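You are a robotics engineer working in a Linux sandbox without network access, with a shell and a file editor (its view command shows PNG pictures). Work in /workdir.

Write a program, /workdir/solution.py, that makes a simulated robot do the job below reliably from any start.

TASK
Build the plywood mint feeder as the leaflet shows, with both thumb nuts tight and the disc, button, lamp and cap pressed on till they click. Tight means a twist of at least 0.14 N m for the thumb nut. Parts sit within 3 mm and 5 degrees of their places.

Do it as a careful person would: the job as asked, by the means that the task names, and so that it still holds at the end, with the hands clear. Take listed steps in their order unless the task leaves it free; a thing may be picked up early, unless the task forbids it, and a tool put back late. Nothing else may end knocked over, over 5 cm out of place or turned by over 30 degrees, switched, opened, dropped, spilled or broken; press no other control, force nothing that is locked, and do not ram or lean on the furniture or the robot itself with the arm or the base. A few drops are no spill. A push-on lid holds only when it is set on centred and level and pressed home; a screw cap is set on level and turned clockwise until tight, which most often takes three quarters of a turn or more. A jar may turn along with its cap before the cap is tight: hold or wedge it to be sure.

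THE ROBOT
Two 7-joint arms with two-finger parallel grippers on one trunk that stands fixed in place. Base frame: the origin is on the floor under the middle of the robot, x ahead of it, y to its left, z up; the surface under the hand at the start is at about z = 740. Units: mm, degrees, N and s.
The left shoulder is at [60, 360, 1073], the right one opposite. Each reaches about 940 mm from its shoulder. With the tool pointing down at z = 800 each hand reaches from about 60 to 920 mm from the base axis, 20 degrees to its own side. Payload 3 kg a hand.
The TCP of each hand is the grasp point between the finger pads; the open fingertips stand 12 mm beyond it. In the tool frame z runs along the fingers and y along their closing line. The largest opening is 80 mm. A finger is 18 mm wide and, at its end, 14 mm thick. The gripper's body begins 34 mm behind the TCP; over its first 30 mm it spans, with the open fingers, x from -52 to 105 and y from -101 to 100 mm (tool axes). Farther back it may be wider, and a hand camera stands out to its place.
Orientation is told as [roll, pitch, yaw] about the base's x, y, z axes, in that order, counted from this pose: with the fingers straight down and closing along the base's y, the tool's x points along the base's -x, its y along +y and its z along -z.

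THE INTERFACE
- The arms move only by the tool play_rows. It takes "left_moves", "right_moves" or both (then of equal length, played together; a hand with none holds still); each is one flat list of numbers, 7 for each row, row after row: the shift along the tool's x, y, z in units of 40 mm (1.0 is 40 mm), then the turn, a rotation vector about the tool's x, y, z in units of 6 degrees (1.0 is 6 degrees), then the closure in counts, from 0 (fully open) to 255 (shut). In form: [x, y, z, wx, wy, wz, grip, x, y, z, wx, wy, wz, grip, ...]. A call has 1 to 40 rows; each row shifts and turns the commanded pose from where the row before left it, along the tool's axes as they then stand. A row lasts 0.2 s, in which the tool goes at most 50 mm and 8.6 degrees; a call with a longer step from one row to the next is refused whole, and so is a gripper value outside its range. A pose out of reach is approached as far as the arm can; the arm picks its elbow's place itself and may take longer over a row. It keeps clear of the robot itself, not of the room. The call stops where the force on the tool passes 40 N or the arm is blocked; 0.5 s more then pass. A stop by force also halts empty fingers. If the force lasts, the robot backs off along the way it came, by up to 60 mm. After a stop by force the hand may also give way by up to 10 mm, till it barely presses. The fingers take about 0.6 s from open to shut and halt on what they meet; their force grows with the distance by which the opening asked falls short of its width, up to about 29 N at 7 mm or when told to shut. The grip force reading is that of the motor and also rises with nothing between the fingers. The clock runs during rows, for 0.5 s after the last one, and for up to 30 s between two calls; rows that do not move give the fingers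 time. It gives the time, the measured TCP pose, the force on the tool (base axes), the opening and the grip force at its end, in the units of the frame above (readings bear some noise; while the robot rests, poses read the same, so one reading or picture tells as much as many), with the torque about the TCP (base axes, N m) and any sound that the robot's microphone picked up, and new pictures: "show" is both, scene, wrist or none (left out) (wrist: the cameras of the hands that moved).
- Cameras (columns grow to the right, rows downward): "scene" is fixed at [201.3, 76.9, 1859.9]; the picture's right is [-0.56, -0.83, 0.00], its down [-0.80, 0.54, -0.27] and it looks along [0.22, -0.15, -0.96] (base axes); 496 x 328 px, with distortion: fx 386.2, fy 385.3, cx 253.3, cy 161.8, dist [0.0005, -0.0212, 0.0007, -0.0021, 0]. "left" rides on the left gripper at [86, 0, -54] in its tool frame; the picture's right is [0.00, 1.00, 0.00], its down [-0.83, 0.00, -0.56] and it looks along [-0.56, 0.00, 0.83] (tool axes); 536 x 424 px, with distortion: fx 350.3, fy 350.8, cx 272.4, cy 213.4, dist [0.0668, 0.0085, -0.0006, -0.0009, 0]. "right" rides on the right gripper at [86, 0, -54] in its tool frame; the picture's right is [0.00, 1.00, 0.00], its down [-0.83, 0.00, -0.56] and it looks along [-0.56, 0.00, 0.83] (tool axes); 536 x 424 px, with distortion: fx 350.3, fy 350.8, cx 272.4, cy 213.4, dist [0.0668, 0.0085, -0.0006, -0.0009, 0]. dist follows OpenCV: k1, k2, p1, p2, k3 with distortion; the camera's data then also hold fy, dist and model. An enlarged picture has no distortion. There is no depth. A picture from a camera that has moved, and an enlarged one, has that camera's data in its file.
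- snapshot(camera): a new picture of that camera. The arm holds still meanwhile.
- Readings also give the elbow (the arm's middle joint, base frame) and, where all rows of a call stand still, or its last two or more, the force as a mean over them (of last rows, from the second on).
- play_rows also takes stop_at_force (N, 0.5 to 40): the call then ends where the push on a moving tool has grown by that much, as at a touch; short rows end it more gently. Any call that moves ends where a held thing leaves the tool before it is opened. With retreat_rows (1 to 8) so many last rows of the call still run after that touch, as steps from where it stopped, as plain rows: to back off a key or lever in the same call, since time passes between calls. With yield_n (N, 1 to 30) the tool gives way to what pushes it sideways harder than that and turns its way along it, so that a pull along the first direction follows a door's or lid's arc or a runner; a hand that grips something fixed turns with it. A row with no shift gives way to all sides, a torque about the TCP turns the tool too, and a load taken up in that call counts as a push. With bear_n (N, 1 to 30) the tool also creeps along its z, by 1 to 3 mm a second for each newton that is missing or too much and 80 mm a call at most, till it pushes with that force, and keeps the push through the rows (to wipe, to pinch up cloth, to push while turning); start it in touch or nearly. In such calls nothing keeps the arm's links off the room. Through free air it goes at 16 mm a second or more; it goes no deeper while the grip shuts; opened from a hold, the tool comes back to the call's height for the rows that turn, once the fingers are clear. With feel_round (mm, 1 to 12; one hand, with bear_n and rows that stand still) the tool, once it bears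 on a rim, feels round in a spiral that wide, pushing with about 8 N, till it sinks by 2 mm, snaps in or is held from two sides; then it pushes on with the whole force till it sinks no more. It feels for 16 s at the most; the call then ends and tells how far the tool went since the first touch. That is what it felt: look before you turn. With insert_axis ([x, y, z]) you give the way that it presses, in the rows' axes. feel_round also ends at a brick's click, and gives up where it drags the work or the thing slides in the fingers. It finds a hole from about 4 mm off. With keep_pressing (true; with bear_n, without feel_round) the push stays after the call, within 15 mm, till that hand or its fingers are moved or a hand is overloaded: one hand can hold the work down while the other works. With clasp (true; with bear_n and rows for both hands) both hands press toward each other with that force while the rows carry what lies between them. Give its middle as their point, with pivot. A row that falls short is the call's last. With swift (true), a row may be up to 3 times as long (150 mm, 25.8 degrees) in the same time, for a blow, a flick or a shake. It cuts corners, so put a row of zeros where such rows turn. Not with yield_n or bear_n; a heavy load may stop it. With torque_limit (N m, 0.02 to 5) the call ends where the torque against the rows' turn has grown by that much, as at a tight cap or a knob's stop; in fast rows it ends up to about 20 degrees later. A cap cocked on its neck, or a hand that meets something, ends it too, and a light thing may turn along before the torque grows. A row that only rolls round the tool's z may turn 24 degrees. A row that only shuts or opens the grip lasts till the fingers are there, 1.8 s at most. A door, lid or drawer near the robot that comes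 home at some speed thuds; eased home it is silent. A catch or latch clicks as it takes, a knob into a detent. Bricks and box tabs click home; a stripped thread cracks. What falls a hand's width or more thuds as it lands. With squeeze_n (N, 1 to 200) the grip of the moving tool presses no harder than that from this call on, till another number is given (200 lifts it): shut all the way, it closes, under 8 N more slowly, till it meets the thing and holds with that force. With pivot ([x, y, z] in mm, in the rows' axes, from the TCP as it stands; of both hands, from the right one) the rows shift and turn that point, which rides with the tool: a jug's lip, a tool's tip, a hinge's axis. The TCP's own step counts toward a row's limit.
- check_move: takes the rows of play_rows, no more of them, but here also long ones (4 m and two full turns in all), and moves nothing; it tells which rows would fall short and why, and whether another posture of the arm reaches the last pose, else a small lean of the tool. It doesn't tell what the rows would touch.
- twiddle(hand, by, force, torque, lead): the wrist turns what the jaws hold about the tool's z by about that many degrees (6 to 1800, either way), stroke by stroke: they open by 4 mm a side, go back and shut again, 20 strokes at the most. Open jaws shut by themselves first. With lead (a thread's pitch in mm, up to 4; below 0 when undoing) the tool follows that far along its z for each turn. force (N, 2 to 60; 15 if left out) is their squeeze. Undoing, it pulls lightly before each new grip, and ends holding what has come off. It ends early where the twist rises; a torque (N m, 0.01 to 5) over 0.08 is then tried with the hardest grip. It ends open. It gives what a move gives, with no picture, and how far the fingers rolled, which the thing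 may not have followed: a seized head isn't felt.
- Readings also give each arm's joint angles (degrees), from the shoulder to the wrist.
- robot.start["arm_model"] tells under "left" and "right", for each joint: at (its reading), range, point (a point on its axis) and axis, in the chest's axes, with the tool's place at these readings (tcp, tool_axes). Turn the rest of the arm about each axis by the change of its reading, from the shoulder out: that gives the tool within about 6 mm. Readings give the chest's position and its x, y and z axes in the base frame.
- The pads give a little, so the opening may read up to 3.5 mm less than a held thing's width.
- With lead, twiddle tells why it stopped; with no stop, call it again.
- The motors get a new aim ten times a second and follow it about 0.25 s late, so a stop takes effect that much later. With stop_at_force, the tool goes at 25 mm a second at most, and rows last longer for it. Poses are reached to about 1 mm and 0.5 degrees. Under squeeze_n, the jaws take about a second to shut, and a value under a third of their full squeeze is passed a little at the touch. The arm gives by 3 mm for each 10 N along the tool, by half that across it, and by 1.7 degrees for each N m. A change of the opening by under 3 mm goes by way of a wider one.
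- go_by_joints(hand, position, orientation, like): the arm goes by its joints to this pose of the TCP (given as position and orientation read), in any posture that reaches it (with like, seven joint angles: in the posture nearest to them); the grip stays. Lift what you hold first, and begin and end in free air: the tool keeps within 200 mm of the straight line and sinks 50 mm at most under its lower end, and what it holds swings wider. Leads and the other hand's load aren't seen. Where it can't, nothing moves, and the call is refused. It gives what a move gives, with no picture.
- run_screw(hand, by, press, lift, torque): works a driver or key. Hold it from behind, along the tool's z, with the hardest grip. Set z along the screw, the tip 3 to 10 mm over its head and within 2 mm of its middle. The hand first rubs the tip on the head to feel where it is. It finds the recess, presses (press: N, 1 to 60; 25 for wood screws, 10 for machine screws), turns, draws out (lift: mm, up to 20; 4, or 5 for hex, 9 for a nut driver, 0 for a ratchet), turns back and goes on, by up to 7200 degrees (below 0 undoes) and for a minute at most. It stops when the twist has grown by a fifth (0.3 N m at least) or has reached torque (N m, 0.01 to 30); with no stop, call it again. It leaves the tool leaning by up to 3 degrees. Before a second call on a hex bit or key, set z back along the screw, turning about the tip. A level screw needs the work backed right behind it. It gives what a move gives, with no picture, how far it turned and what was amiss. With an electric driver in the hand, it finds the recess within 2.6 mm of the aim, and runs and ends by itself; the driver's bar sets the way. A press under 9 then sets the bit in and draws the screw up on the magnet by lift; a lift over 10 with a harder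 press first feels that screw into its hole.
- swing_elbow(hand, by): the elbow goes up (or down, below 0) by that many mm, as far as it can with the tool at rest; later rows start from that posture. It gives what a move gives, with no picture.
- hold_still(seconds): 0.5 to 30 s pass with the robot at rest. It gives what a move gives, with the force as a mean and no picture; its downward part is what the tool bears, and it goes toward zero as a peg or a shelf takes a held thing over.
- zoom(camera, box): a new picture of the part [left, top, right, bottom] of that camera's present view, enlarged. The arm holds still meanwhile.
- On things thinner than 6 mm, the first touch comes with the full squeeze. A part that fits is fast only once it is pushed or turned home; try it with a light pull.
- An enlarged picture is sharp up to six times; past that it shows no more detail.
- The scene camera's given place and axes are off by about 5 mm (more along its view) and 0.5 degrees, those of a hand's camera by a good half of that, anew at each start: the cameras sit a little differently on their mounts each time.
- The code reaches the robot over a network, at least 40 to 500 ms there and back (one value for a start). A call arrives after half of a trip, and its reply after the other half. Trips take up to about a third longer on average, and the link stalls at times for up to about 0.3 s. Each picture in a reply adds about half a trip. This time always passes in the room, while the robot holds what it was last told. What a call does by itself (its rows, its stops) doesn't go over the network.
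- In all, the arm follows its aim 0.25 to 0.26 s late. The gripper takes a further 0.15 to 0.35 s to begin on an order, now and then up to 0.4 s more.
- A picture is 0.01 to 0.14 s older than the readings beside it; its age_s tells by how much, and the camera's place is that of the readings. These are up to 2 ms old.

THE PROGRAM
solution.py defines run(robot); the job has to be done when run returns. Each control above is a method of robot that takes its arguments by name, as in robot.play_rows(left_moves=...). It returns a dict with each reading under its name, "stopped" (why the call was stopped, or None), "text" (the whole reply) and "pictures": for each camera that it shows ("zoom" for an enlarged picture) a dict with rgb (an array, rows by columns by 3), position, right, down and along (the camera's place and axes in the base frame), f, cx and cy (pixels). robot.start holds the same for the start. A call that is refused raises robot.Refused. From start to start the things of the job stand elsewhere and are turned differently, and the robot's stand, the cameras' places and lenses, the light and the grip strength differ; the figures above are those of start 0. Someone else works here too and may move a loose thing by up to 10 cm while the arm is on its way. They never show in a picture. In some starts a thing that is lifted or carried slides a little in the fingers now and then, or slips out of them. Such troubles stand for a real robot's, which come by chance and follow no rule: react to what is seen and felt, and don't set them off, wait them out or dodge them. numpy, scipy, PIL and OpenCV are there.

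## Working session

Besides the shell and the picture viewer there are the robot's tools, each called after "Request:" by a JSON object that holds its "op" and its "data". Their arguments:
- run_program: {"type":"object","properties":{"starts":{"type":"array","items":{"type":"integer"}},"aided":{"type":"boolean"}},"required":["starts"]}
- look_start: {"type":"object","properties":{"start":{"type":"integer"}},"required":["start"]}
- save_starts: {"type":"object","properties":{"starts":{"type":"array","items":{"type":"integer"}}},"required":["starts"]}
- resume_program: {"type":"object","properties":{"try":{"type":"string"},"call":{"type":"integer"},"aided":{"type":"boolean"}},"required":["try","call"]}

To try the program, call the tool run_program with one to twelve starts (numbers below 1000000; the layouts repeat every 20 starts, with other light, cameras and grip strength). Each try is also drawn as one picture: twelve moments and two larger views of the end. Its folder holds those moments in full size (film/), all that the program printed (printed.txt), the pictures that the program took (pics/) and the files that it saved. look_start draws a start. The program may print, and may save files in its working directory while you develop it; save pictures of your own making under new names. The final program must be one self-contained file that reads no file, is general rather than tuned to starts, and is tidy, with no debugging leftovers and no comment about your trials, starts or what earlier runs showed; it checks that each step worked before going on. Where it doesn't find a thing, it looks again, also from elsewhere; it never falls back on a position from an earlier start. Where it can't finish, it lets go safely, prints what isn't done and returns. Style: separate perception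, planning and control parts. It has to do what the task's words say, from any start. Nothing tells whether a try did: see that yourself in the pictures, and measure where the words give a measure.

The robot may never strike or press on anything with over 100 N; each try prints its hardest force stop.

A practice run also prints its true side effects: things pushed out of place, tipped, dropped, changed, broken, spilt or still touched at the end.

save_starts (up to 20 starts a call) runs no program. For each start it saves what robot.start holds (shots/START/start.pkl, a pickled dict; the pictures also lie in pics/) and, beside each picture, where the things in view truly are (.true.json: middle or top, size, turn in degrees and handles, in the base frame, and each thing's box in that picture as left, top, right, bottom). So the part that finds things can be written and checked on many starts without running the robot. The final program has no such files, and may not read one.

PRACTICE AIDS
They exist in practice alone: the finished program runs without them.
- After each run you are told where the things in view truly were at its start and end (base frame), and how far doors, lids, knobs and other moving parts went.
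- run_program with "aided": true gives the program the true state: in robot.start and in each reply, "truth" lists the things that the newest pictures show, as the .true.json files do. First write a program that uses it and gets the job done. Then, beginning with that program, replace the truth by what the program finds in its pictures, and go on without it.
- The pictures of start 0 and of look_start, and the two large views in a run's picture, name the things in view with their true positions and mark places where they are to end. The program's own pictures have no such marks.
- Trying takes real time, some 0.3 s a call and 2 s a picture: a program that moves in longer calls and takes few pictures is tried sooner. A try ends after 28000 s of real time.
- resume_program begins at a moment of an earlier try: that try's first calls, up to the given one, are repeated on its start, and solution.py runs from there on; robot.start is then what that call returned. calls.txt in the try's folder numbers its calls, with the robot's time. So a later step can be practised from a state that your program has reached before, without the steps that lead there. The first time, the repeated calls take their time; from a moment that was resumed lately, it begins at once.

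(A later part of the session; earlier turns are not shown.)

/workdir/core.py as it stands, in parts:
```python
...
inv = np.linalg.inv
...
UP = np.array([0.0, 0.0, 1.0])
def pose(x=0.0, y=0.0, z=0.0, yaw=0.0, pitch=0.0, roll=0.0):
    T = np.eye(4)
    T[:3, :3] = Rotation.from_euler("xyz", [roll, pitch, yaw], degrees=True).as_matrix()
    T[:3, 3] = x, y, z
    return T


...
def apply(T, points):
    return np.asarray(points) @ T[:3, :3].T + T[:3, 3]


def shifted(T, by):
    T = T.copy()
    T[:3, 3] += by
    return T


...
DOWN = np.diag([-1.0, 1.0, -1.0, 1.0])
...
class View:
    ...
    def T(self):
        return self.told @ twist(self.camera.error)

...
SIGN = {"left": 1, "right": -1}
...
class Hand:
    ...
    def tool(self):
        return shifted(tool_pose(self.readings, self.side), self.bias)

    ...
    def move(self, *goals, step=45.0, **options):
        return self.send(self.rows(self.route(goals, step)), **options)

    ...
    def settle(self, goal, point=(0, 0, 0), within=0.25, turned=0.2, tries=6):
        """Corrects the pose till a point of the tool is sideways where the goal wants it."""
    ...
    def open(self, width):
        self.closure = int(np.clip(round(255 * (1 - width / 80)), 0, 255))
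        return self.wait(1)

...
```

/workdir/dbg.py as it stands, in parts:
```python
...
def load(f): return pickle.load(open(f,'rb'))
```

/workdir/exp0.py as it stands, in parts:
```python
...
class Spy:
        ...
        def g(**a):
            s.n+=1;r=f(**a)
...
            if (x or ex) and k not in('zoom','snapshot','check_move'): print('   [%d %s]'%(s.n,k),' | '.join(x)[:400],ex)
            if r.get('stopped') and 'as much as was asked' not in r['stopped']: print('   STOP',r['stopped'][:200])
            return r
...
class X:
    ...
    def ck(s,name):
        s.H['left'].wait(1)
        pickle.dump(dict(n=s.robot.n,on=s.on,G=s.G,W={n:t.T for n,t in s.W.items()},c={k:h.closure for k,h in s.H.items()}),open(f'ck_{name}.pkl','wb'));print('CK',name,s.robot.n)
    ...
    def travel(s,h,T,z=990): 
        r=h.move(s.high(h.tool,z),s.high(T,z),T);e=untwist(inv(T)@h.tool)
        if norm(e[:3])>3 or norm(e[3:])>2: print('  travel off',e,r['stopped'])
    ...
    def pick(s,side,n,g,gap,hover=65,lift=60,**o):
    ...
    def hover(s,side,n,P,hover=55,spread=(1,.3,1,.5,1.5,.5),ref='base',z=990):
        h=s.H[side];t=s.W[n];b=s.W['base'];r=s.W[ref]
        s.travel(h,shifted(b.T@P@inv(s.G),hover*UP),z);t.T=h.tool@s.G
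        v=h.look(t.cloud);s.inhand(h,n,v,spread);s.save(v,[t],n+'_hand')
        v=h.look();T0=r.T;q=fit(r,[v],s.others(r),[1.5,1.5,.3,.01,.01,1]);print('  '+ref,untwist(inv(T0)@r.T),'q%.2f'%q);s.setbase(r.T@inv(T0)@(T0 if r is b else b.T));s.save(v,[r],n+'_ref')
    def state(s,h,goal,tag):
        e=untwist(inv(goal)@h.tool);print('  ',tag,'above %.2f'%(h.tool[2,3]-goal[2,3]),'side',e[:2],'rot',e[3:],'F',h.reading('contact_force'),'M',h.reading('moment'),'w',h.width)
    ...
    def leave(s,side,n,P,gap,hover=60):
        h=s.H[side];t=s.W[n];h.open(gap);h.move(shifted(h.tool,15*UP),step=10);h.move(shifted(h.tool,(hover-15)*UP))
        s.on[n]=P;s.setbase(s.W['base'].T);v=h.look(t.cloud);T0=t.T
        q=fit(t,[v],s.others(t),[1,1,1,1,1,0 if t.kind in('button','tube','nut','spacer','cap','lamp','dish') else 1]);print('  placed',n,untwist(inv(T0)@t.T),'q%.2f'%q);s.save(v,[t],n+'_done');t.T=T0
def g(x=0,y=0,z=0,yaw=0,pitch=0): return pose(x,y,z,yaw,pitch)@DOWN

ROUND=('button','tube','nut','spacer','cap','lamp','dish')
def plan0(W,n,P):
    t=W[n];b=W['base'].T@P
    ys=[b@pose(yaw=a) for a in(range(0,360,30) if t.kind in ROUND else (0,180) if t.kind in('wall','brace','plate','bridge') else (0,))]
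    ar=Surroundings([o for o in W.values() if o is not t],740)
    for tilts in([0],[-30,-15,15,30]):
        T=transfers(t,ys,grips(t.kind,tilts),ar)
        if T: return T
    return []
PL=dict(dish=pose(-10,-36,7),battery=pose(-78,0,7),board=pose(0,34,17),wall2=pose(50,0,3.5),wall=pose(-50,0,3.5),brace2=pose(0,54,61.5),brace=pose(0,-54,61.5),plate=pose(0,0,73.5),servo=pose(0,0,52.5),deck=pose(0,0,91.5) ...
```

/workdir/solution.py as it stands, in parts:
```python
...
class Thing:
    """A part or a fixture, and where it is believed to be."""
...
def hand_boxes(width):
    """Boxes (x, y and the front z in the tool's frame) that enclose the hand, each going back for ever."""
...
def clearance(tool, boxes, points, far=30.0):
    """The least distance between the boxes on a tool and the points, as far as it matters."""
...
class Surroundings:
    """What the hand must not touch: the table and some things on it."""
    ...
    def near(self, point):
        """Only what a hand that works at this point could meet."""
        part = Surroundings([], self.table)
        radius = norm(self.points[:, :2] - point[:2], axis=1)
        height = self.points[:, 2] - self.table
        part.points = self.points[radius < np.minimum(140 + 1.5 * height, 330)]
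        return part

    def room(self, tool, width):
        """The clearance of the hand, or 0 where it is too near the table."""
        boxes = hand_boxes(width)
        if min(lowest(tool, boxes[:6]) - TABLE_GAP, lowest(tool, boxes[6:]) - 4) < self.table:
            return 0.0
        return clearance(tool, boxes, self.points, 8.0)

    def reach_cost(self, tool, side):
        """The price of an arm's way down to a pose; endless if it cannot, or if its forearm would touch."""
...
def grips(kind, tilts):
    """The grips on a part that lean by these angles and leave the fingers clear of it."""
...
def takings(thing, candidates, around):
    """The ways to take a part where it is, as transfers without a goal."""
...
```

```bash
cd /workdir && cat exp0.py e1.py e2.py dbg.py mk.py mont.py
```

```text
# ---- development harness for start 0 ----
import sys,os,json,time,pickle,types;sys.path.insert(0,'/workdir')
import dbg
S=types.SimpleNamespace(**globals())
class Spy:
    def __init__(s,r,n=0): s.r=r;s.n=n;s.start=r.start;s.Refused=r.Refused;s.loud=False
    def __getattr__(s,k):
        f=getattr(s.r,k)
        def g(**a):
            s.n+=1;r=f(**a)
            t=r.get('text','');x=[l for l in t.split('\n') if l and not l.startswith(('clock','left_','right_','chest','stops so far','left joints','right joints','stopped in row'))]
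            ex={q:v for q,v in r.items() if not q.startswith(('clock','left','right','chest','text','pictures','stop','truth'))}
            if (x or ex) and k not in('zoom','snapshot','check_move'): print('   [%d %s]'%(s.n,k),' | '.join(x)[:400],ex)
            if r.get('stopped') and 'as much as was asked' not in r['stopped']: print('   STOP',r['stopped'][:200])
            return r
        return g
INIT={'base':(480.1,-39.2,740,-93.68),'deck':(385.5,-290.2,762,-90),'bridge':(332.4,-40,756,0),'servo':(455.4,-451.6,740,-150.6),'button':(632.5,-433.8,740,0),'tube':(628.3,-367,740,0),'nut':(591.3,-467.7,740,0),'nut2':(376,-410,740,0),'spacer':(649.6,-254.5,740,0),'spacer2':(289,-85,740,0),'cap':(638,-92,740,0),'lamp':(281.6,-176,740,0),'dish':(624.4,-5.5,740,0),'disc':(625.4,156.7,740,-115.7),'board':(488.8,149.6,750,-101.1),'battery':(523.3,308.1,740,94),'plate':(460,305,756,-90),'brace':(338,305,743,-90),'brace2':(382,305,743,-90),'wall':(370,175,743,-90),'wall2':(370,125,743,-90),'wall rack':(370,150,740,-90),'brace rack':(360,305,740,-90),'holder':(533,-265,740,0),'leaflet':(694,-134,740,-2.9)}
class X:
    def __init__(s,robot,ck=None):
        st=dbg.load('/workdir/shots/0/start.pkl');s.rd=dict(st);s.robot=Spy(robot)
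        s.H={k:Hand(s.robot,k,s.rd) for k in SIGN};s.rd.update(robot.start)
        L,R=s.H['left'].camera,s.H['right'].camera
        R.offset=np.array([1,-.4,-.5]);L.offset=np.array([-.2,.1,.3]);L.error=np.array([-1.87,2.41,4.07,-0.03,0.13,-0.41]);R.error=np.array([0.28,0.95,9.41,-0.19,0.07,-0.15])
        s.W={n:Thing(n.strip('2'),pose(*v)) for n,v in INIT.items()};s.on={};s.k=0;s.G=None
        if ck:
            d=dbg.load(ck);s.robot.n=d['n'];s.on=d['on'];s.G=d.get('G')
            for n,T in d['W'].items(): s.W[n].T=T
            for k in SIGN: s.H[k].closure=d['c'][k]
    def ck(s,name):
        s.H['left'].wait(1)
        pickle.dump(dict(n=s.robot.n,on=s.on,G=s.G,W={n:t.T for n,t in s.W.items()},c={k:h.closure for k,h in s.H.items()}),open(f'ck_{name}.pkl','wb'));print('CK',name,s.robot.n)
    def others(s,*t): return [o for o in s.W.values() if o not in t]
    def save(s,v,things,tag):
        s.k+=1;cv2.imwrite(f'o{s.k:02d}_{tag}.png',dbg.overlay(S,v,things,s.others(*things)))
        pickle.dump((dict(rgb=v.raw.astype(np.uint8),focus=v.focus,centre=v.centre,told=v.told,width=v.width,side='left' if v.camera is s.H['left'].camera else 'right'),{n:t.T for n,t in s.W.items()}),open(f'o{s.k:02d}_{tag}.pkl','wb'))
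    def setbase(s,T):
        s.W['base'].T=T
        for n,P in s.on.items(): s.W[n].T=T@P
    def high(s,T,z=990): T=T.copy();T[2,3]=max(T[2,3],z);return T
    def travel(s,h,T,z=990): 
        r=h.move(s.high(h.tool,z),s.high(T,z),T);e=untwist(inv(T)@h.tool)
        if norm(e[:3])>3 or norm(e[3:])>2: print('  travel off',e,r['stopped'])
    def park(s,h): 
        if abs(h.tool[1,3])<430: s.travel(h,pose(420,450*SIGN[h.side],1050)@DOWN)
    def pick(s,side,n,g,gap,hover=65,lift=60,**o):
        h=s.H[side];t=s.W[n];s.park(s.H['left' if side=='right' else 'right'])
        h.closure=0;s.travel(h,shifted(t.T@g,hover*UP))
        v=h.look(t.cloud);T0=t.T;q=fit(t,[v],s.others(t),[3,3,.01,.01,.01,0 if t.kind in('button','tube','nut','spacer','cap','lamp','dish') else 2]);s.save(v,[t],n+'_see')
        print(n,'seen',untwist(inv(T0)@t.T),'q%.2f'%q)
        G=t.T@g;h.open(gap);h.move(shifted(G,12*UP),step=25);h.move(G,stop_at_force=8);h.settle(G,within=.4,turned=.4,tries=3)
        h.shut(**o);print('  shut w',h.width,'F',h.reading('contact_force'),'M',h.reading('moment'),'gf',h.reading('gripper_force'),'off',untwist(inv(G)@h.tool))
        s.G=inv(g);h.move(shifted(G,12*UP),step=8);h.move(shifted(G,lift*UP),step=25);h.wait(3)
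        print('  lifted w',h.width,'F',h.reading('contact_force'),'M',h.reading('moment'))
    def inhand(s,h,n,v,spread=(1,.3,1,.5,1.5,.5)):
        t=s.W[n];t.T=v.tool@s.G;q=fit(t,[v],s.others(t),spread,v.tool);G=inv(v.tool)@t.T
        print('  in hand',untwist(G@inv(s.G)),'q%.2f'%q);s.G=G
    def hover(s,side,n,P,hover=55,spread=(1,.3,1,.5,1.5,.5),ref='base',z=990):
        h=s.H[side];t=s.W[n];b=s.W['base'];r=s.W[ref]
        s.travel(h,shifted(b.T@P@inv(s.G),hover*UP),z);t.T=h.tool@s.G
        v=h.look(t.cloud);s.inhand(h,n,v,spread);s.save(v,[t],n+'_hand')
        v=h.look();T0=r.T;q=fit(r,[v],s.others(r),[1.5,1.5,.3,.01,.01,1]);print('  '+ref,untwist(inv(T0)@r.T),'q%.2f'%q);s.setbase(r.T@inv(T0)@(T0 if r is b else b.T));s.save(v,[r],n+'_ref')
    def state(s,h,goal,tag):
        e=untwist(inv(goal)@h.tool);print('  ',tag,'above %.2f'%(h.tool[2,3]-goal[2,3]),'side',e[:2],'rot',e[3:],'F',h.reading('contact_force'),'M',h.reading('moment'),'w',h.width)
    def insert(s,side,n,P,depth,press=8,feel=True):
        h=s.H[side];goal=s.W['base'].T@P@inv(s.G);A=shifted(goal,(depth+3)*UP);pt=apply(s.G,(0,0,0))
        h.move(A,step=20);n0=s.robot.n;ok=h.settle(A,pt,tries=3);s.state(h,goal,'settled %s %d'%(ok,s.robot.n-n0))
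        h.move(shifted(goal,-1.5*UP),step=2,stop_at_force=5);s.state(h,goal,'down')
        if feel and h.tool[2,3]-goal[2,3]>depth-2: r=h.wait(5,bear_n=press,feel_round=3);s.state(h,goal,'felt')
        else: h.wait(6,bear_n=press);s.state(h,goal,'pressed')
        return goal
    def leave(s,side,n,P,gap,hover=60):
        h=s.H[side];t=s.W[n];h.open(gap);h.move(shifted(h.tool,15*UP),step=10);h.move(shifted(h.tool,(hover-15)*UP))
        s.on[n]=P;s.setbase(s.W['base'].T);v=h.look(t.cloud);T0=t.T
        q=fit(t,[v],s.others(t),[1,1,1,1,1,0 if t.kind in('button','tube','nut','spacer','cap','lamp','dish') else 1]);print('  placed',n,untwist(inv(T0)@t.T),'q%.2f'%q);s.save(v,[t],n+'_done');t.T=T0
def g(x=0,y=0,z=0,yaw=0,pitch=0): return pose(x,y,z,yaw,pitch)@DOWN

ROUND=('button','tube','nut','spacer','cap','lamp','dish')
def plan0(W,n,P):
    t=W[n];b=W['base'].T@P
    ys=[b@pose(yaw=a) for a in(range(0,360,30) if t.kind in ROUND else (0,180) if t.kind in('wall','brace','plate','bridge') else (0,))]
    ar=Surroundings([o for o in W.values() if o is not t],740)
    for tilts in([0],[-30,-15,15,30]):
        T=transfers(t,ys,grips(t.kind,tilts),ar)
        if T: return T
    return []
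PL=dict(dish=pose(-10,-36,7),battery=pose(-78,0,7),board=pose(0,34,17),wall2=pose(50,0,3.5),wall=pose(-50,0,3.5),brace2=pose(0,54,61.5),brace=pose(0,-54,61.5),plate=pose(0,0,73.5),servo=pose(0,0,52.5),deck=pose(0,0,91.5),button=pose(73,-22,79.5),lamp=pose(73,22,79.5),disc=pose(-10,0,98),spacer=pose(26,57,97.5),spacer2=pose(26,-57,97.5),bridge=pose(26,0,122.5),nut=pose(26,57,128.5),nut2=pose(26,-57,128.5),tube=pose(26,0,104),cap=pose(26,0,180))
def run(robot):
    x=X(robot,'/workdir/runs/010_start0/ck_servo.pkl');x.W['nut2'].T=pose(376,-410,740)
    x.on.pop('brace');x.W['brace'].T=pose(338,305,743,-90);x.setbase(pose(473,-38,740,-94))
    def rest(side,n,P,depth,gap,press=8,**k):
        x.hover(side,n,P,**k);x.insert(side,n,P,depth,press);x.leave(side,n,P,gap);x.ck(n)
    x.park(x.H['right']);h=x.H['right'];x.travel(h,pose(473,-60,930,0)@DOWN);b=x.W['base'];v=h.look();print(fit(b,[v],x.others(b),[2,2,.01,.01,.01,1]),b.T[:3,3],yaw_of(b.T));x.setbase(b.T)
    x.pick('right','brace',g(0,0,24,yaw=180),18);rest('right','brace',pose(0,-54,61,180),30,16,20)
    R=(1,.3,1,.5,1.5,0)
    x.pick('right','deck',g(26,57,30,yaw=-24.5+180),20,hover=100);P=pose(0,0,91)
    x.hover('right','deck',P,spread=(1,1,1,2,2,2));x.ck('deckhover');x.insert('right','deck',P,6,12);x.leave('right','deck',P,16,100);x.ck('deck')
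    x.pick('right','button',g(z=34),30);rest('right','button',pose(73,-22,79,93),18,26,20,spread=R,ref='deck')
    x.pick('right','lamp',g(z=34),30);rest('right','lamp',pose(73,22,79,93),18,26,20,spread=R,ref='deck')
    x.pick('left','disc',g(z=18.5,yaw=90),36);rest('left','disc',pose(-10,0,97.5),8,32,20,ref='deck',spread=(1,.3,1,.5,1.5,2))
def run(robot):
    x=X(robot);h=x.H['left'];x.park(x.H['right'])
    T0=pose(480,-40,830,-90)@DOWN;h.move(T0);b=x.W['base']
    def meas():
        v=h.look(apply(b.T,[[-50,36,12],[10,0,12],[-50,-36,12]]));t=Thing('base',b.T);fit(t,[v],[],[1,1,.01,.01,.01,.5]);return v,t.T
    v0,B0=meas();r0=tool_pose(x.rd,'left');tot=np.zeros(6)
    for ax,seq in((1,[.3]*5+[-.3]*6),(0,[.3]*4+[-.3]*4),(5,[.12]*5)):
        for a in seq:
            d=np.eye(6)[ax]*a;tot+=d;r=h.send([[*map(float,d/[40,40,40,6,6,6]),0]]);v,B=meas()
            true=B0@inv(B)@v.tool
            print(tot[[0,1,5]],'read',untwist(inv(r0)@tool_pose(x.rd,'left')),'pic',untwist(inv(v0.tool)@v.tool)[[0,1,5]],'seen',untwist(inv(v0.tool)@true)[[0,1,5]],r['left_joint angles'])
import numpy as np,cv2,pickle
np.set_printoptions(precision=2,suppress=True,linewidth=200)
def overlay(S,view,things,others=(),k=1,gain=1.3,crop=None):
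    im=np.clip(view.raw*view.camera.gain*gain,0,255).astype(np.uint8)[:,:,::-1].copy()
    im=cv2.resize(im,None,fx=k,fy=k,interpolation=cv2.INTER_CUBIC);al=[]
    for t in things:
        e=S.Edges(view,t,[o for o in [*things,*others] if o is not t],1.)
        if not len(e.points): continue
        seen,ok=e.nearest(np.zeros(len(e.points)),np.maximum(.3*e.scale,1.5));al.append(e.pixels)
        for p,o in zip(e.pixels,ok): cv2.circle(im,tuple(int(v) for v in np.rint(((p+.5)*k-.5)*16)),8,(0,255,0) if o else (0,0,255),-1,16,4)
    if crop and al:
        a=np.vstack(al)*k;x0,y0=np.maximum(a.min(0)-crop,0).astype(int);x1,y1=(a.max(0)+crop).astype(int);im=im[y0:y1,x0:x1]
    return im
def sheet(ims,cols,name):
    rows=[]
    for i in range(0,len(ims),cols):
        h=max(m.shape[0] for m in ims[i:i+cols]);rows.append(np.hstack([np.pad(m,((0,h-m.shape[0]+3),(0,3),(0,0))) for m in ims[i:i+cols]]))
    w=max(r.shape[1] for r in rows);cv2.imwrite(name,np.vstack([np.pad(r,((0,0),(0,w-r.shape[1]),(0,0))) for r in rows]))
def load(f): return pickle.load(open(f,'rb'))
#!/usr/bin/env python3
import glob,sys
parts=sorted(glob.glob('/workdir/src/[a-y]_*.py'))
txt=''.join(open(p).read() for p in parts)
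open('/workdir/core.py','w').write(txt)
for e in sys.argv[1:]: txt+='\n\n'+open(e).read()
open('/workdir/solution.py','w').write(txt)
import sys,cv2,numpy as np
def mont(files,out,cols=3,scale=1.0,label=True):
    ims=[cv2.imread(f) if isinstance(f,str) else f for f in files]
    ims=[cv2.resize(i,None,fx=scale,fy=scale,interpolation=cv2.INTER_CUBIC if scale>1 else cv2.INTER_AREA) for i in ims]
    h=max(i.shape[0] for i in ims);w=max(i.shape[1] for i in ims)
    rows=(len(ims)+cols-1)//cols
    M=np.zeros((rows*h,cols*w,3),np.uint8)
    for k,i in enumerate(ims):
        r,c=divmod(k,cols);M[r*h:r*h+i.shape[0],c*w:c*w+i.shape[1]]=i
        if label:
            t=files[k].split('/')[-1][:-4] if isinstance(files[k],str) else str(k)
            cv2.putText(M,t,(c*w+3,r*h+14),cv2.FONT_HERSHEY_SIMPLEX,0.45,(0,255,255),1)
    cv2.imwrite(out,M)
if __name__=='__main__':
    mont(sys.argv[4:],sys.argv[1],int(sys.argv[2]),float(sys.argv[3]))
```

View /workdir/start0/pics/000_scene.png

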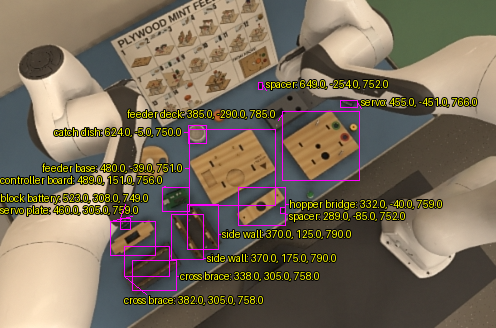

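```bash
cd /workdir && ls runs runs/005_start0 runs/010_start0 v start0/pics; cat runs/010_start0/printed.txt | cut -c1-220 | head -120
```

```text
runs:
002_start1
003_start0
004_start0
005_start0
006_start0
007_start20
007_start21
007_start22
007_start23
007_start24
007_start25
007_start26
007_start27
007_start28
007_start29
008_start30
008_start31
008_start32
008_start33
008_start34
008_start35
008_start36
008_start37
008_start38
008_start39
009_start0
010_start0
011_start0
012_start0
013_start0
014_start0

runs/005_start0:
base_0.pkl
base_0.png
base_1.pkl
base_1.png
base_2.pkl
base_2.png
battery_0.pkl
battery_0.png
battery_1.pkl
battery_1.png
battery_2.pkl
battery_2.png
board_0.pkl
board_0.png
board_1.pkl
board_1.png
board_2.pkl
board_2.png
brace_0.pkl
brace_0.png
brace_1.pkl
brace_1.png
brace_2.pkl
brace_2.png
brace_3.pkl
brace_3.png
bridge_0.pkl
bridge_0.png
bridge_1.pkl
bridge_1.png
bridge_2.pkl
bridge_2.png
button_0.pkl
button_0.png
button_1.pkl
button_1.png
button_2.pkl
button_2.png
calls.txt
cap_0.pkl
cap_0.png
cap_1.pkl
cap_1.png
deck_0.pkl
deck_0.png
deck_1.pkl
deck_1.png
deck_2.pkl
deck_2.png
disc_0.pkl
disc_0.png
disc_1.pkl
disc_1.png
disc_2.pkl
disc_2.png
dish_0.pkl
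dish_0.png
dish_1.pkl
dish_1.png
film
film.png
holder_0.pkl
holder_0.png
holder_1.pkl
holder_1.png
lamp_0.pkl
lamp_0.png
lamp_1.pkl
lamp_1.png
nut_0.pkl
nut_0.png
nut_1.pkl
nut_1.png
nut_2.pkl
nut_2.png
pics
plate_0.pkl
plate_0.png
plate_1.pkl
plate_1.png
plate_2.pkl
plate_2.png
printed.txt
servo_0.pkl
servo_0.png
servo_1.pkl
servo_1.png
servo_2.pkl
servo_2.png
solution.py
spacer_0.pkl
spacer_0.png
spacer_1.pkl
spacer_1.png
tube_0.pkl
tube_0.png
tube_1.pkl
tube_1.png
tube_2.pkl
tube_2.png
wall_0.pkl
wall_0.png
wall_1.pkl
wall_1.png
wall_2.pkl
wall_2.png
wall_3.pkl
wall_3.png

runs/010_start0:
calls.txt
ck_battery.pkl
ck_board.pkl
ck_brace.pkl
ck_brace2.pkl
ck_plate.pkl
ck_servo.pkl
ck_wall.pkl
ck_wall2.pkl
film
film.png
o01_battery_hand.pkl
o01_battery_hand.png
o02_battery_ref.pkl
o02_battery_ref.png
o03_battery_done.pkl
o03_battery_done.png
o04_board_see.pkl
o04_board_see.png
o05_board_hand.pkl
o05_board_hand.png
o06_board_ref.pkl
o06_board_ref.png
o07_board_done.pkl
o07_board_done.png
o08_wall2_see.pkl
o08_wall2_see.png
o09_wall2_hand.pkl
o09_wall2_hand.png
o10_wall2_ref.pkl
o10_wall2_ref.png
o11_wall2_done.pkl
o11_wall2_done.png
o12_wall_see.pkl
o12_wall_see.png
o13_wall_hand.pkl
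o13_wall_hand.png
o14_wall_ref.pkl
o14_wall_ref.png
o15_wall_done.pkl
o15_wall_done.png
o16_brace2_see.pkl
o16_brace2_see.png
o17_brace2_hand.pkl
o17_brace2_hand.png
o18_brace2_ref.pkl
o18_brace2_ref.png
o19_brace2_done.pkl
o19_brace2_done.png
o20_brace_see.pkl
o20_brace_see.png
o21_brace_hand.pkl
o21_brace_hand.png
o22_brace_ref.pkl
o22_brace_ref.png
o23_brace_done.pkl
o23_brace_done.png
o24_plate_see.pkl
o24_plate_see.png
o25_plate_hand.pkl
o25_plate_hand.png
o26_plate_ref.pkl
o26_plate_ref.png
o27_plate_done.pkl
o27_plate_done.png
o28_servo_see.pkl
o28_servo_see.png
o29_servo_hand.pkl
o29_servo_hand.png
o30_servo_ref.pkl
o30_servo_ref.png
o31_servo_done.pkl
o31_servo_done.png
pics
printed.txt
solution.py

start0/pics:
000_left.json
000_left.png
000_right.json
000_right.png
000_scene.json
000_scene.png

v:
a.png
b.png
c.png
d.png
e.png
m20.png
m21.png
m22.png
m23.png
m24.png
m25.png
m26.png
m27.png
m28.png
m29.png
m30.png
m31.png
m32.png
m33.png
m34.png
m35.png
m36.png
m37.png
m38.png
m39.png
  in hand [-0.65 -0.29 -0.8  -0.03  2.85  0.65] q0.84
  base [-0.86  0.2   0.16 -0.    0.   -0.09] q0.69
   settled False 6 above 8.03 side [-0.52  0.19] rot [ 0.38 -0.15  0.35] F [ 0.6 -0.7 -0.3] M [-0.01 -0.04  0.01] w 25.8
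   [54 play_rows] stopped in row 6 (left hand): the force on the tool changed by as much as was asked; the commanded pose now lies on the row's line, as far along as the tool got
   down above 2.13 side [-0.    0.68] rot [ 0.15  0.35 -0.25] F [-0.7  0.8  0.9] M [ 0.03 -0.04  0.01] w 25.8
   [55 play_rows] the left tool went since the first touch: [-4.3, 2.5, -0.7]
   felt above 1.33 side [-3.9  -1.91] rot [-0.05  0.65  2.04] F [-3.6 -1.3  9.6] M [ 0.01 -0.12  0.09] w 25.8
  placed battery [-1.59 -3.13  0.33  1.13 -0.15 -1.14] q0.63
CK battery 60
board seen [-0.65  0.28 -0.    0.    0.   -0.01] q0.68
  shut w 68.8 F [ 0.  -0.1 -0.3] M [ 0.02  0.03 -0.01] gf 29.0 off [ 0.53  0.39  0.43 -0.3  -0.1   0.09]
  lifted w 68.8 F [ 0.3  0.1 -0.2] M [-0.03  0.    0.03]
  in hand [-1.   -0.36 -0.11  0.27  0.02 -0.15] q0.66
  base [-1.14 -4.37 -0.11  0.   -0.   -0.71] q0.65
   settled False 6 above 8.33 side [ 0.94 -0.63] rot [-0.33  0.12 -0.17] F [ 0.2 -0.1 -0.7] M [-0.03 -0.01 -0.02] w 68.8
   [83 play_rows] stopped in row 7 (left hand): the force on the tool changed by as much as was asked; the commanded pose now lies on the row's line, as far along as the tool got
   down above 0.23 side [-0.18  0.43] rot [0.17 0.02 0.23] F [-0.7  0.8  0.5] M [-0.02  0.    0.02] w 68.8
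   pressed above 0.23 side [0.12 0.4 ] rot [ 0.07 -0.08  0.13] F [-1.3  4.1  6.9] M [-0.12  0.08  0.13] w 68.8
  placed board [ 0.62 -0.02  0.27  0.1  -0.1  -0.13] q0.79
CK board 89
wall2 seen [ 0.07  0.25  0.   -0.   -0.    0.11] q0.96
  shut w 5.7 F [ 0.5 -0.2  0.2] M [0.   0.   0.02] gf 28.7 off [0.02 0.26 0.44 0.1  0.1  0.21]
  lifted w 5.7 F [ 0.   0.3 -0.4] M [ 0.01  0.03 -0.02]
  in hand [-0.6  -0.25 -0.13  0.05  0.04 -0.24] q0.98
  base [ 0.92 -0.27 -0.05 -0.   -0.   -0.  ] q0.95
   settled False 6 above 12.23 side [0.17 0.33] rot [ 0.05  0.24 -0.16] F [ 0.7  1.  -0.8] M [ 0.03  0.01 -0.02] w 5.7
   [111 play_rows] stopped in row 9 (left hand): the force on the tool changed by as much as was asked; the commanded pose now lies on the row's line, as far along as the tool got
   down above 0.93 side [ 0.03 -0.17] rot [-0.15 -0.36 -0.17] F [-0.7  1.8  0. ] M [0.01 0.07 0.04] w 5.7
   pressed above 0.63 side [-0.38 -0.34] rot [-0.25 -0.26 -0.17] F [-2.5  2.3  7.7] M [ 0.14  0.19 -0.02] w 5.7
  placed wall2 [ 0.39 -0.55  0.8  -0.25 -0.06  0.03] q0.90
CK wall2 117
wall seen [ 0.24  0.41  0.   -0.   -0.    0.1 ] q0.96
  shut w 5.8 F [-0.4 -0.1 -0.3] M [-0.01  0.02  0.01] gf 29.4 off [-0.03  0.23  0.11 -0.    0.2  -0.1 ]
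  lifted w 5.8 F [-0.3 -0.7 -0.1] M [-0.01  0.01 -0.01]
  in hand [ 0.21 -0.28  0.2   0.03 -0.03 -0.2 ] q0.98
  base [-0.36  0.56 -0.4  -0.    0.    0.04] q0.91
   settled True 5 above 12.77 side [0.15 0.11] rot [ 0.03  0.07 -0.09] F [-0.3 -0.2  0.1] M [ 0.    0.01 -0.01] w 5.8
   [136 play_rows] stopped in row 9 (left hand): the force on the tool changed by as much as was asked; the commanded pose now lies on the row's line, as far along as the tool got
   down above 0.97 side [ 0.48 -0.72] rot [-0.07  0.07  0.01] F [ 0.1 -0.6 -0.4] M [0.02 0.05 0.05] w 5.8
   pressed above 0.97 side [ 0.27 -0.8 ] rot [-0.17  0.07  0.31] F [-2.   2.4  6.8] M [0.08 0.09 0.07] w 5.8
  placed wall [ 0.45 -0.88  1.41 -0.02 -0.05 -0.34] q0.95
CK wall 142
brace2 seen [-2.26 -0.31  0.    0.   -0.    0.34] q0.66
  shut w 5.5 F [ 0.6 -0.4 -0.7] M [-0.04 -0.01 -0.04] gf 29.7 off [ 0.05  0.38  0.08  0.2  -0.2  -0.16]
  lifted w 5.8 F [ 0.4 -0.1 -0.4] M [-0.04  0.   -0.02]
  in hand [-2.34 -0.26  0.68  0.1   0.14 -0.24] q0.86
  base [-0.61 -0.62  0.68 -0.   -0.   -0.05] q0.87
   settled False 6 above 32.29 side [-0.35  0.6 ] rot [-0.2  -0.26  0.32] F [ 0.1 -0.1  0.1] M [-0.04  0.   -0.01] w 5.8
   down above 0.39 side [-1.4   0.24] rot [ 0.2  -0.06 -0.18] F [-1.5  1.1  2.9] M [-0.02  0.    0.  ] w 5.8
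   pressed above 0.39 side [-1.69  0.36] rot [ 0.1  -0.06 -0.18] F [-3.7  0.3  8.1] M [ 0.03  0.04 -0.04] w 5.8
  placed brace2 [1.35 0.19 0.4  0.21 0.05 0.1 ] q1.00
CK brace2 169
brace seen [-2.41 -0.2   0.   -0.    0.    0.1 ] q0.87
  shut w 0.0 F [ 0.4  0.4 -0.6] M [-0.01  0.01  0.  ] gf 22.0 off [ -1.62   0.79 -49.34  -0.3    0.2    0.3 ]
  lifted w 0.0 F [-0.1 -0.2  0.6] M [ 0.   -0.01  0.01]
  in hand [-1.38 -0.09 -0.3   0.09 -1.93 -0.26] q0.31
  base [-0.   -0.27  0.22  0.   -0.   -0.01] q0.96
   settled False 6 above 33.01 side [1.2  0.13] rot [-0.12  0.17 -0.01] F [0.1 0.7 0.4] M [ 0.02 -0.02 -0.01] w 0.0
   down above -1.09 side [-0.4   0.72] rot [ 0.18 -0.23 -0.11] F [ 0.9 -0.9 -0.2] M [-0.04  0.02  0.01] w 0.0
   pressed above -19.59 side [-0.95  0.39] rot [ 0.18 -0.23 -0.11] F [ 0.4 -0.5 -0.7] M [ 0.04 -0.01  0.03] w 0.0
  placed brace [-0.06 -0.26 -0.62  0.12  0.86 -0.42] q0.09
CK brace 198
plate seen [-0.43 -0.19 -0.    0.    0.    0.11] q0.93
  shut w 41.2 F [ 0.3 -0.4 -0.3] M [ 0.02  0.02 -0.03] gf 29.4 off [0.49 0.24 0.53 0.2  0.5  0.01]
  lifted w 41.2 F [ 0.7  1.1 -0.9] M [0.   0.01 0.02]
  in hand [-0.47 -0.39 -0.42 -0.02 -0.63  0.  ] q0.95
  base [ 0.4  -0.22 -0.15  0.   -0.   -0.12] q0.82
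   settled False 6 above 21.28 side [0.16 0.24] rot [-0.53  0.17  0.04] F [-0.1  0.6 -0.2] M [-0.02  0.02 -0.03] w 41.2
   [221 play_rows] stopped in row 13 (left hand): the force on the tool changed by as much as was asked; the commanded pose now lies on the row's line, as far along as the tool got
   down above 0.98 side [-0.5  -0.22] rot [ 0.17 -0.03 -0.06] F [-0.3 -0.7 -0.5] M [-0.01 -0.04  0.03] w 41.2
   pressed above 0.88 side [-0.59 -0.11] rot [ 0.07 -0.13 -0.06] F [-1.7  0.6  8.7] M [ 0.07  0.01 -0.02] w 41.2
  placed plate [ 0.52 -0.07  0.64  0.16 -0.12 -0.03] q0.91
CK plate 227
servo seen [ 0.15 -0.37 -0.   -0.   -0.   -0.37] q0.84
  shut w 19.2 F [-0.1 -0.7  0.1] M [ 0.   -0.01 -0.04] gf 28.7 off [-0.01 -0.2  -0.13  0.1  -0.1   0.23]
  lifted w 19.2 F [ 0.5  0.2 -0.1] M [-0.02 -0.04 -0.02]
  in hand [-0.16 -0.31 -0.31 -0.37 -1.18  0.05] q0.77
  base [ 0.5   1.1  -0.1  -0.   -0.   -0.15] q0.53
   settled False 6 above 29.91 side [ 0.43 -0.22] rot [0.02 0.12 0.44] F [ 0.  -0.1 -0.2] M [0.02 0.02 0.05] w 19.2
   [249 play_rows] stopped in row 17 (right hand): the force on the tool changed by as much as was asked; the commanded pose now lies on the row's line, as far along as the tool got
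   down above 1.71 side [ 0.33 -0.38] rot [ 0.23 -0.18 -0.06] F [-0.6 -0.7 -0.1] M [ 0.02  0.   -0.01] w 19.2
   [250 play_rows] the right tool went since the first touch: [-2.5, 2.2, -0.3]
   felt above 1.41 side [-1.67  2.3 ] rot [-0.07 -0.68  0.14] F [-2.7  0.9  5.2] M [ 0.13 -0.05  0.04] w 19.2
  placed servo [ 0.63 -2.57  1.13  0.09 -0.66  0.08] q0.91
CK servo 255
```

```bash
cd /workdir && ls runs/003_start0 runs/004_start0 runs/004_start0/pics runs/006_start0 runs/002_start1 pics; cat t9.py; cat runs/014_start0/calls.txt | head -5
```

```text
pics:

runs/002_start1:
pics

runs/003_start0:
calls.txt
film
film.png
pics
printed.txt
solution.py

runs/004_start0:
calls.txt
film
film.png
panel00.png
panel01.png
panel02.png
panel03.png
panel04.png
panel05.png
panel10.png
panel11.png
panel12.png
panel13.png
panel14.png
panel15.png
panel20.png
panel21.png
panel22.png
panel24.png
pics
printed.txt
solution.py

runs/004_start0/pics:
000_left.json
000_left.png
000_right.json
000_right.png
000_scene.json
000_scene.png
002_right.json
002_right.png
003_zoom.json
003_zoom.png
004_zoom.json
004_zoom.png
005_zoom.json
005_zoom.png
007_zoom.json
007_zoom.png
008_zoom.json
008_zoom.png
009_zoom.json
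009_zoom.png
010_zoom.json
010_zoom.png
011_zoom.json
011_zoom.png
012_zoom.json
012_zoom.png
013_zoom.json
013_zoom.png
014_zoom.json
014_zoom.png
015_zoom.json
015_zoom.png
016_zoom.json
016_zoom.png
017_zoom.json
017_zoom.png
018_zoom.json
018_zoom.png
019_zoom.json
019_zoom.png

runs/006_start0:
calls.txt
film
film.png
hand0.pkl
hand0.png
hand0z.pkl
hand0z.png
hand1.pkl
hand1.png
hand1z.pkl
hand1z.png
hand2.pkl
hand2.png
hand2z.pkl
hand2z.png
hand3.pkl
hand3.png
hand3z.pkl
hand3z.png
pics
printed.txt
solution.py
from solution import *
W={n:Thing(n.strip('2'),pose(*v)) for n,v in INIT.items()}
for n,P in PL.items():
    t0=time.time();T=plan0(W,n,P)
    if T: p=T[0];print(n,len(T),p.side,'gap %.0f cost %.1f'%(p.gap,p.cost),p.grip.T[:3,3],heading(W[n].T@p.grip.T,p.side),heading(p.goal@p.grip.T,p.side),'%.1fs'%(time.time()-t0))
    else: print(n,'none')
    W[n].T=W['base'].T@P
1 2.3 s play_rows
2 5.5 s play_rows
3 5.7 s zoom
4 6.7 s play_rows
5 6.8 s zoom
```

View /workdir/v/m20.png

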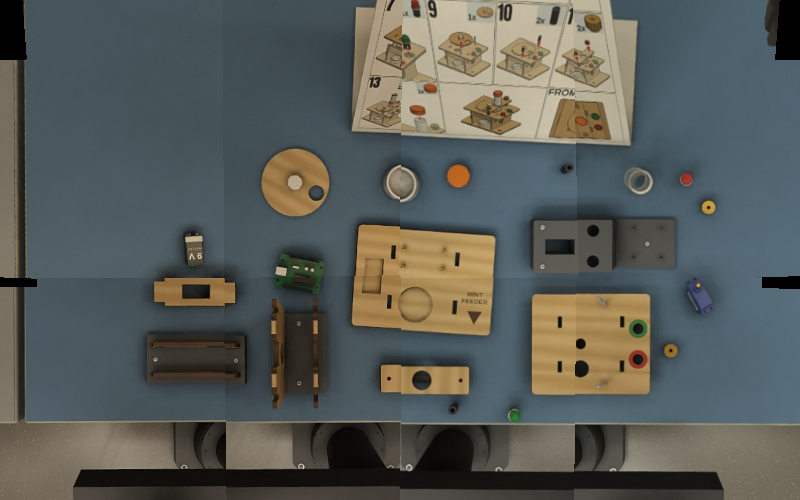

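```bash
cd /workdir && python3 mont.py v/a.png 4 0.75 runs/004_start0/panel1[0-5].png runs/004_start0/panel2[0124].png runs/004_start0/panel0[15].png
```

```text
(no output)
```

View /workdir/v/a.png

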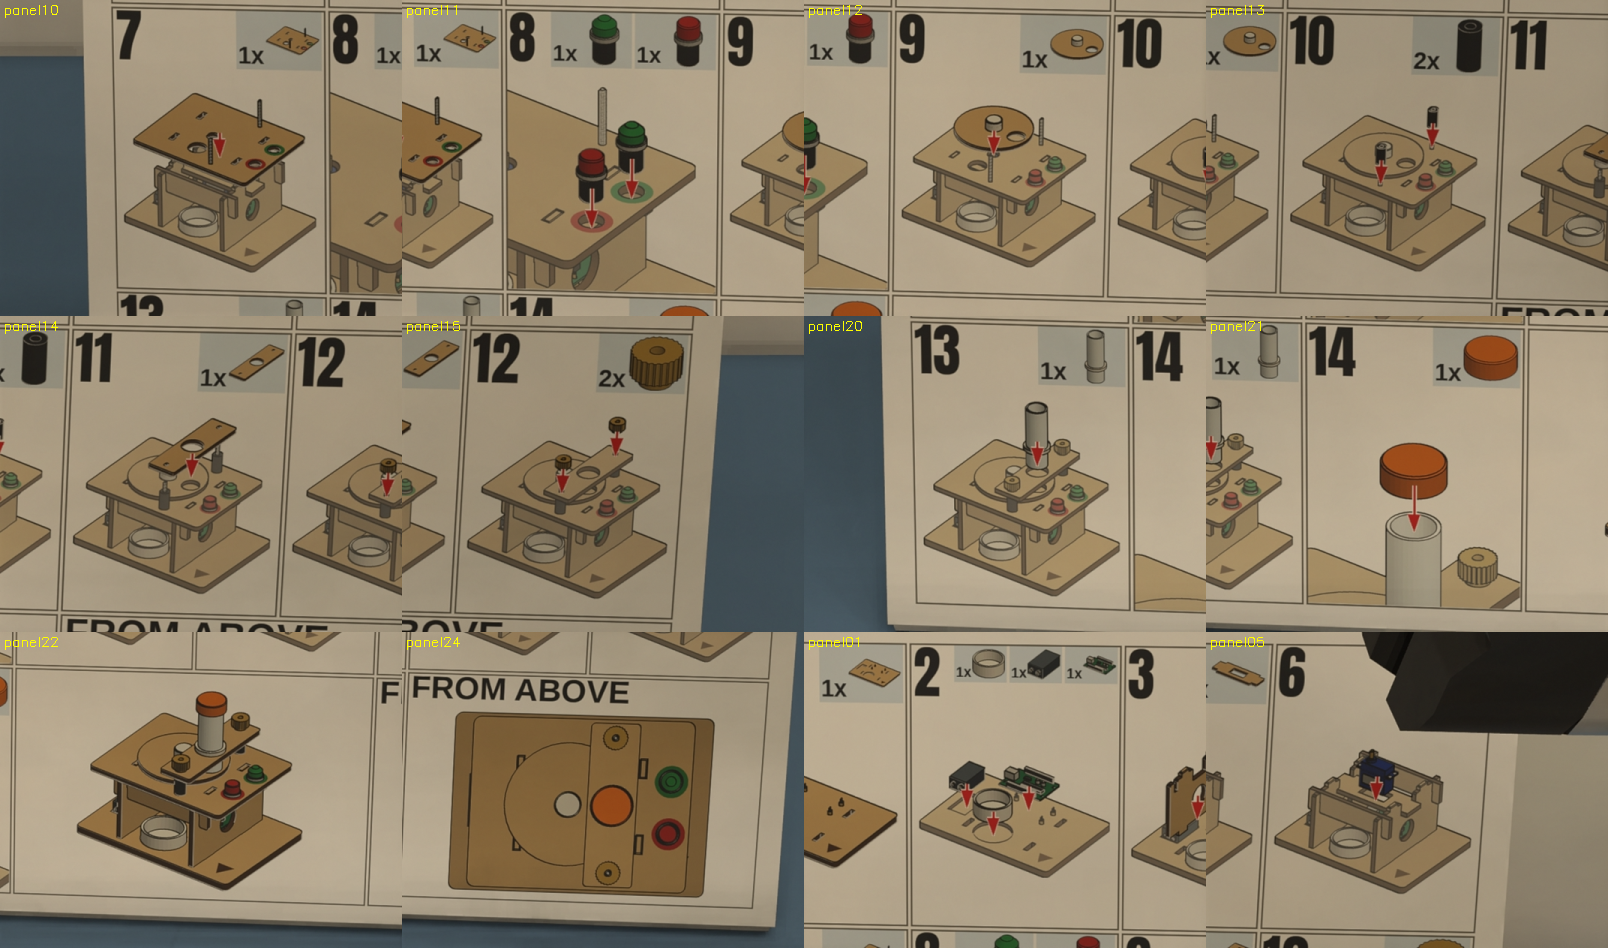

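```bash
cd /workdir && cat > e3.py <<'EOF'
DEPTH=dict(dish=5,battery=5,board=5,wall=9,brace=30,plate=18,servo=27,deck=6,button=18,lamp=18,disc=8,spacer=39,bridge=14,nut=8,tube=25,cap=10)
def park(s,h):
    if abs(h.tool[1,3])<600: s.travel(h,pose(340,640*SIGN[h.side],1050)@DOWN,1050)
X.park=park
def down(x,h,n,P,press):
    goal=x.W['base'].T@P@inv(x.G);depth=DEPTH[x.W[n].kind];A=shifted(goal,(depth+3)*UP);pt=apply(x.G,(0,0,0))
    h.move(A,step=20);n0=x.robot.n;ok=h.settle(A,pt,within=.4,turned=.4,tries=4);x.state(h,goal,'settled %s %d'%(ok,x.robot.n-n0))
    h.move(shifted(goal,-3*UP),step=2,stop_at_force=4);x.state(h,goal,'down')
    for f in press:
        h.move(shifted(h.tool,-(3+f*.35)*UP),step=1,stop_at_force=f);x.state(h,goal,'press %d'%f)
    return goal
def step(x,n,press=(10,),ref='base',z=1000,goal=None):
    t=x.W[n];P=PL[n];T=plan0(x.W,n,P)
    p=T[0];h=x.H[p.side];P=inv(x.W['base'].T)@p.goal;print('==',n,p.side,p.grip.T[:3,3],'gap',p.gap)
    x.pick(p.side,n,p.grip.T,p.gap,hover=100 if n=='deck' else 65)
    sp=(1,1,1,2,2,2) if n=='deck' else (1,.3,1,.5,1.5,0 if t.kind in ROUND else 2 if n=='disc' else .5)
    x.hover(p.side,n,P,spread=sp,ref=ref,z=z);x.ck(n+'_h')
    down(x,h,n,P,press)
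    if t.kind=='nut':
        for k in range(3):
            r=x.robot.twiddle(hand=p.side,by=720,lead=0.8,torque=0.2);x.rd.update(r);print(r['text'][-500:]);x.state(h,x.W['base'].T@P@inv(x.G),'twiddled')
    x.leave(p.side,n,P,p.grip.width+6,100 if n=='deck' else 60);x.ck(n)
def run(robot):
    x=X(robot);h=x.H['right']
    x.pick('right','cap',g(z=10,yaw=180),46);T=pose(560,-560,740);x.travel(h,shifted(T@inv(x.G),20*UP),900);h.move(shifted(T@inv(x.G),-2*UP),step=3,stop_at_force=4);h.open(46);x.W['cap'].T=T
    for n in PL:
        late=list(PL).index(n)>list(PL).index('deck')
        step(x,n,(10,20) if n in('wall','brace','deck','button','lamp','disc','cap') else (8,),'deck' if late else 'base',1060 if late else 1000)
EOF
python3 mk.py exp0.py e3.py
```

```text
(no output)
```

Request:
{"op": "run_program", "data": {"starts": [0]}}

```text
start 0: the program crashed; ended at 83 s after 40 calls; force stops 0; side effects: none; picture: runs/015_start0/film.png
truly, at the start (base frame, mm): feeder base middle [480.0, -39.0, 751.0], turned -94.0 degrees; side wall middle [370.0, 175.0, 790.0], turned -90.0 degrees; cross brace middle [338.0, 305.0, 758.0], turned -90.0 degrees; side wall middle [370.0, 125.0, 790.0], turned -90.0 degrees; cross brace middle [382.0, 305.0, 758.0], turned -90.0 degrees; servo plate middle [460.0, 305.0, 759.0], turned -90.0 degrees; controller board middle [489.0, 151.0, 756.0], turned -101.0 degrees; block battery middle [523.0, 308.0, 749.0], turned 94.0 degrees; catch dish middle [624.0, -5.0, 750.0], turned -93.0 degrees; hopper bridge middle [332.0, -40.0, 759.0], turned 0.0 degrees; feeder deck middle [385.0, -290.0, 785.0], turned -90.0 degrees; servo middle [455.0, -451.0, 766.0], turned -151.0 degrees; spacer middle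 [649.0, -254.0, 752.0], turned 100.0 degrees; spacer middle [289.0, -85.0, 752.0], turned 11.0 degrees; hopper tube middle [628.0, -367.0, 782.0], turned 48.0 degrees; start button middle [632.0, -434.0, 756.0], turned -32.0 degrees
truly, at the end (base frame, mm): feeder base middle [480.0, -39.0, 751.0], turned -94.0 degrees; side wall middle [370.0, 175.0, 790.0], turned -90.0 degrees; cross brace middle [338.0, 305.0, 758.0], turned -90.0 degrees; side wall middle [370.0, 125.0, 790.0], turned -90.0 degrees; controller board middle [489.0, 151.0, 756.0], turned -101.0 degrees; catch dish middle [445.0, -27.0, 757.0], turned 53.0 degrees; hopper bridge middle [332.0, -40.0, 759.0], turned 0.0 degrees; feeder deck middle [385.0, -290.0, 785.0], turned -90.0 degrees; servo middle [455.0, -451.0, 766.0], turned -151.0 degrees; spacer middle [649.0, -254.0, 752.0], turned 100.0 degrees; spacer middle [289.0, -85.0, 752.0], turned 11.0 degrees; hopper tube middle [628.0, -367.0, 782.0], turned 48.0 degrees; start button middle [632.0, -434.0, 756.0], turned -32.0 degrees; pilot lamp middle [281.0, -176.0, 756.0], turned 117.0 degrees; thumb nut middle [376.0, -410.0, 747.0], turned -163.0 degrees; thumb nut middle [591.0, -467.0, 747.0], turned 174.0 degrees
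cap seen [-0.13  0.36 -0.   -0.   -0.    0.  ] q0.99
  shut w 33.1 F [-9.8  4.  23. ] M [ 0.1  -1.63 -0.1 ] gf 28.7 off [ 0.59 -2.36 -2.62 -0.   -1.1  -0.3 ]
  lifted w 33.1 F [ 0.7 -0.7 -0.3] M [ 0.   -0.02 -0.01]
== dish left [ 0.   0.  21.5] gap 63.8
dish seen [-0.08  0.02 -0.    0.    0.    0.  ] q0.91
  shut w 51.0 F [ 0.   0.2 -0.4] M [ 0.   -0.01 -0.02] gf 28.9 off [ 0.08  0.16 -0.76 -0.1  -0.   -0.1 ]
  lifted w 51.0 F [-0.7 -0.4 -0.5] M [-0.01 -0.02  0.  ]
  in hand [ 0.01 -0.34  1.23  0.12  0.54  0.  ] q0.88
  base [-0.27  0.3  -0.43  0.   -0.    0.02] q0.93
CK dish_h 30
   settled True 2 above 8.57 side [-0.18 -0.21] rot [-0.09  0.04 -0.26] F [ 0.4 -0.6 -0.9] M [-0.01  0.01  0.  ] w 51.0
   down above 0.27 side [ 0.28 -0.36] rot [-0.08  0.14 -0.26] F [-0.3  0.4  0.7] M [0.   0.01 0.01] w 51.0
   press 8 above 0.17 side [ 0.45 -0.11] rot [ 0.02 -0.06  0.24] F [0.5 0.5 0.4] M [-0.01 -0.01  0.02] w 51.0
  placed dish [-0.64 -0.63 -0.21  0.02  0.22 -0.  ] q0.83
CK dish 40
Traceback (most recent call last):
  File "solution.py", line 978, in run
    step(x,n,(10,20) if n in('wall','brace','deck','button','lamp','disc','cap') else (8,),'deck' if late else 'base',1060 if late else 1000)
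    ~~~~^^^^^^^^^^^^^^^^^^^^^^^^^^^^^^^^^^^^^^^^^^^^^^^^^^^^^^^^^^^^^^^^^^^^^^^^^^^^^^^^^^^^^^^^^^^^^^^^^^^^^^^^^^^^^^^^^^^^^^^^^^^^^^^^^^^^^
  File "solution.py", line 964, in step
    p=T[0];h=x.H[p.side];P=inv(x.W['base'].T)@p.goal;print('==',n,p.side,p.grip.T[:3,3],'gap',p.gap)
      ~^^^
IndexError: list index out of range
```

```bash
cd /workdir && cat > t10.py <<'EOF'
from solution import *
d=dbg.load('runs/015_start0/ck_dish.pkl')
W={n:Thing(n.strip('2'),T) for n,T in d['W'].items()}
print(W['base'].T)
t=W['battery'];ar=Surroundings([o for o in W.values() if o is not t],740)
gs=grips('battery',[0]);print([g.T[:3,3] for g in gs])
for tk in takings(t,gs,ar):
    tool=W['base'].T@PL['battery']@tk.grip.T;near=ar.near(tool[:3,3])
    print(tk.side,tk.grip.T[:3,3],tk.cost,near.reach_cost(tool,tk.side),near.room(tool,31))
    for n,o in W.items():
        c=clearance(tool,hand_boxes(31),o.cloud,8)
        if c<8 and o is not t: print('   ',n,c)
EOF
python3 t10.py
```

```text
[[ -0.06   1.    -0.   480.42]
 [ -1.    -0.06   0.   -38.95]
 [  0.     0.     1.   739.57]
 [  0.     0.     0.     1.  ]]
[array([ 0. ,  1.5, 14.5]), array([ 0. ,  1.5, 14.5]), array([ 0. ,  1.5, 17.5]), array([ 0. ,  1.5, 17.5]), array([ 0. ,  1.5, 20. ]), array([ 0. ,  1.5, 20. ])]
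```

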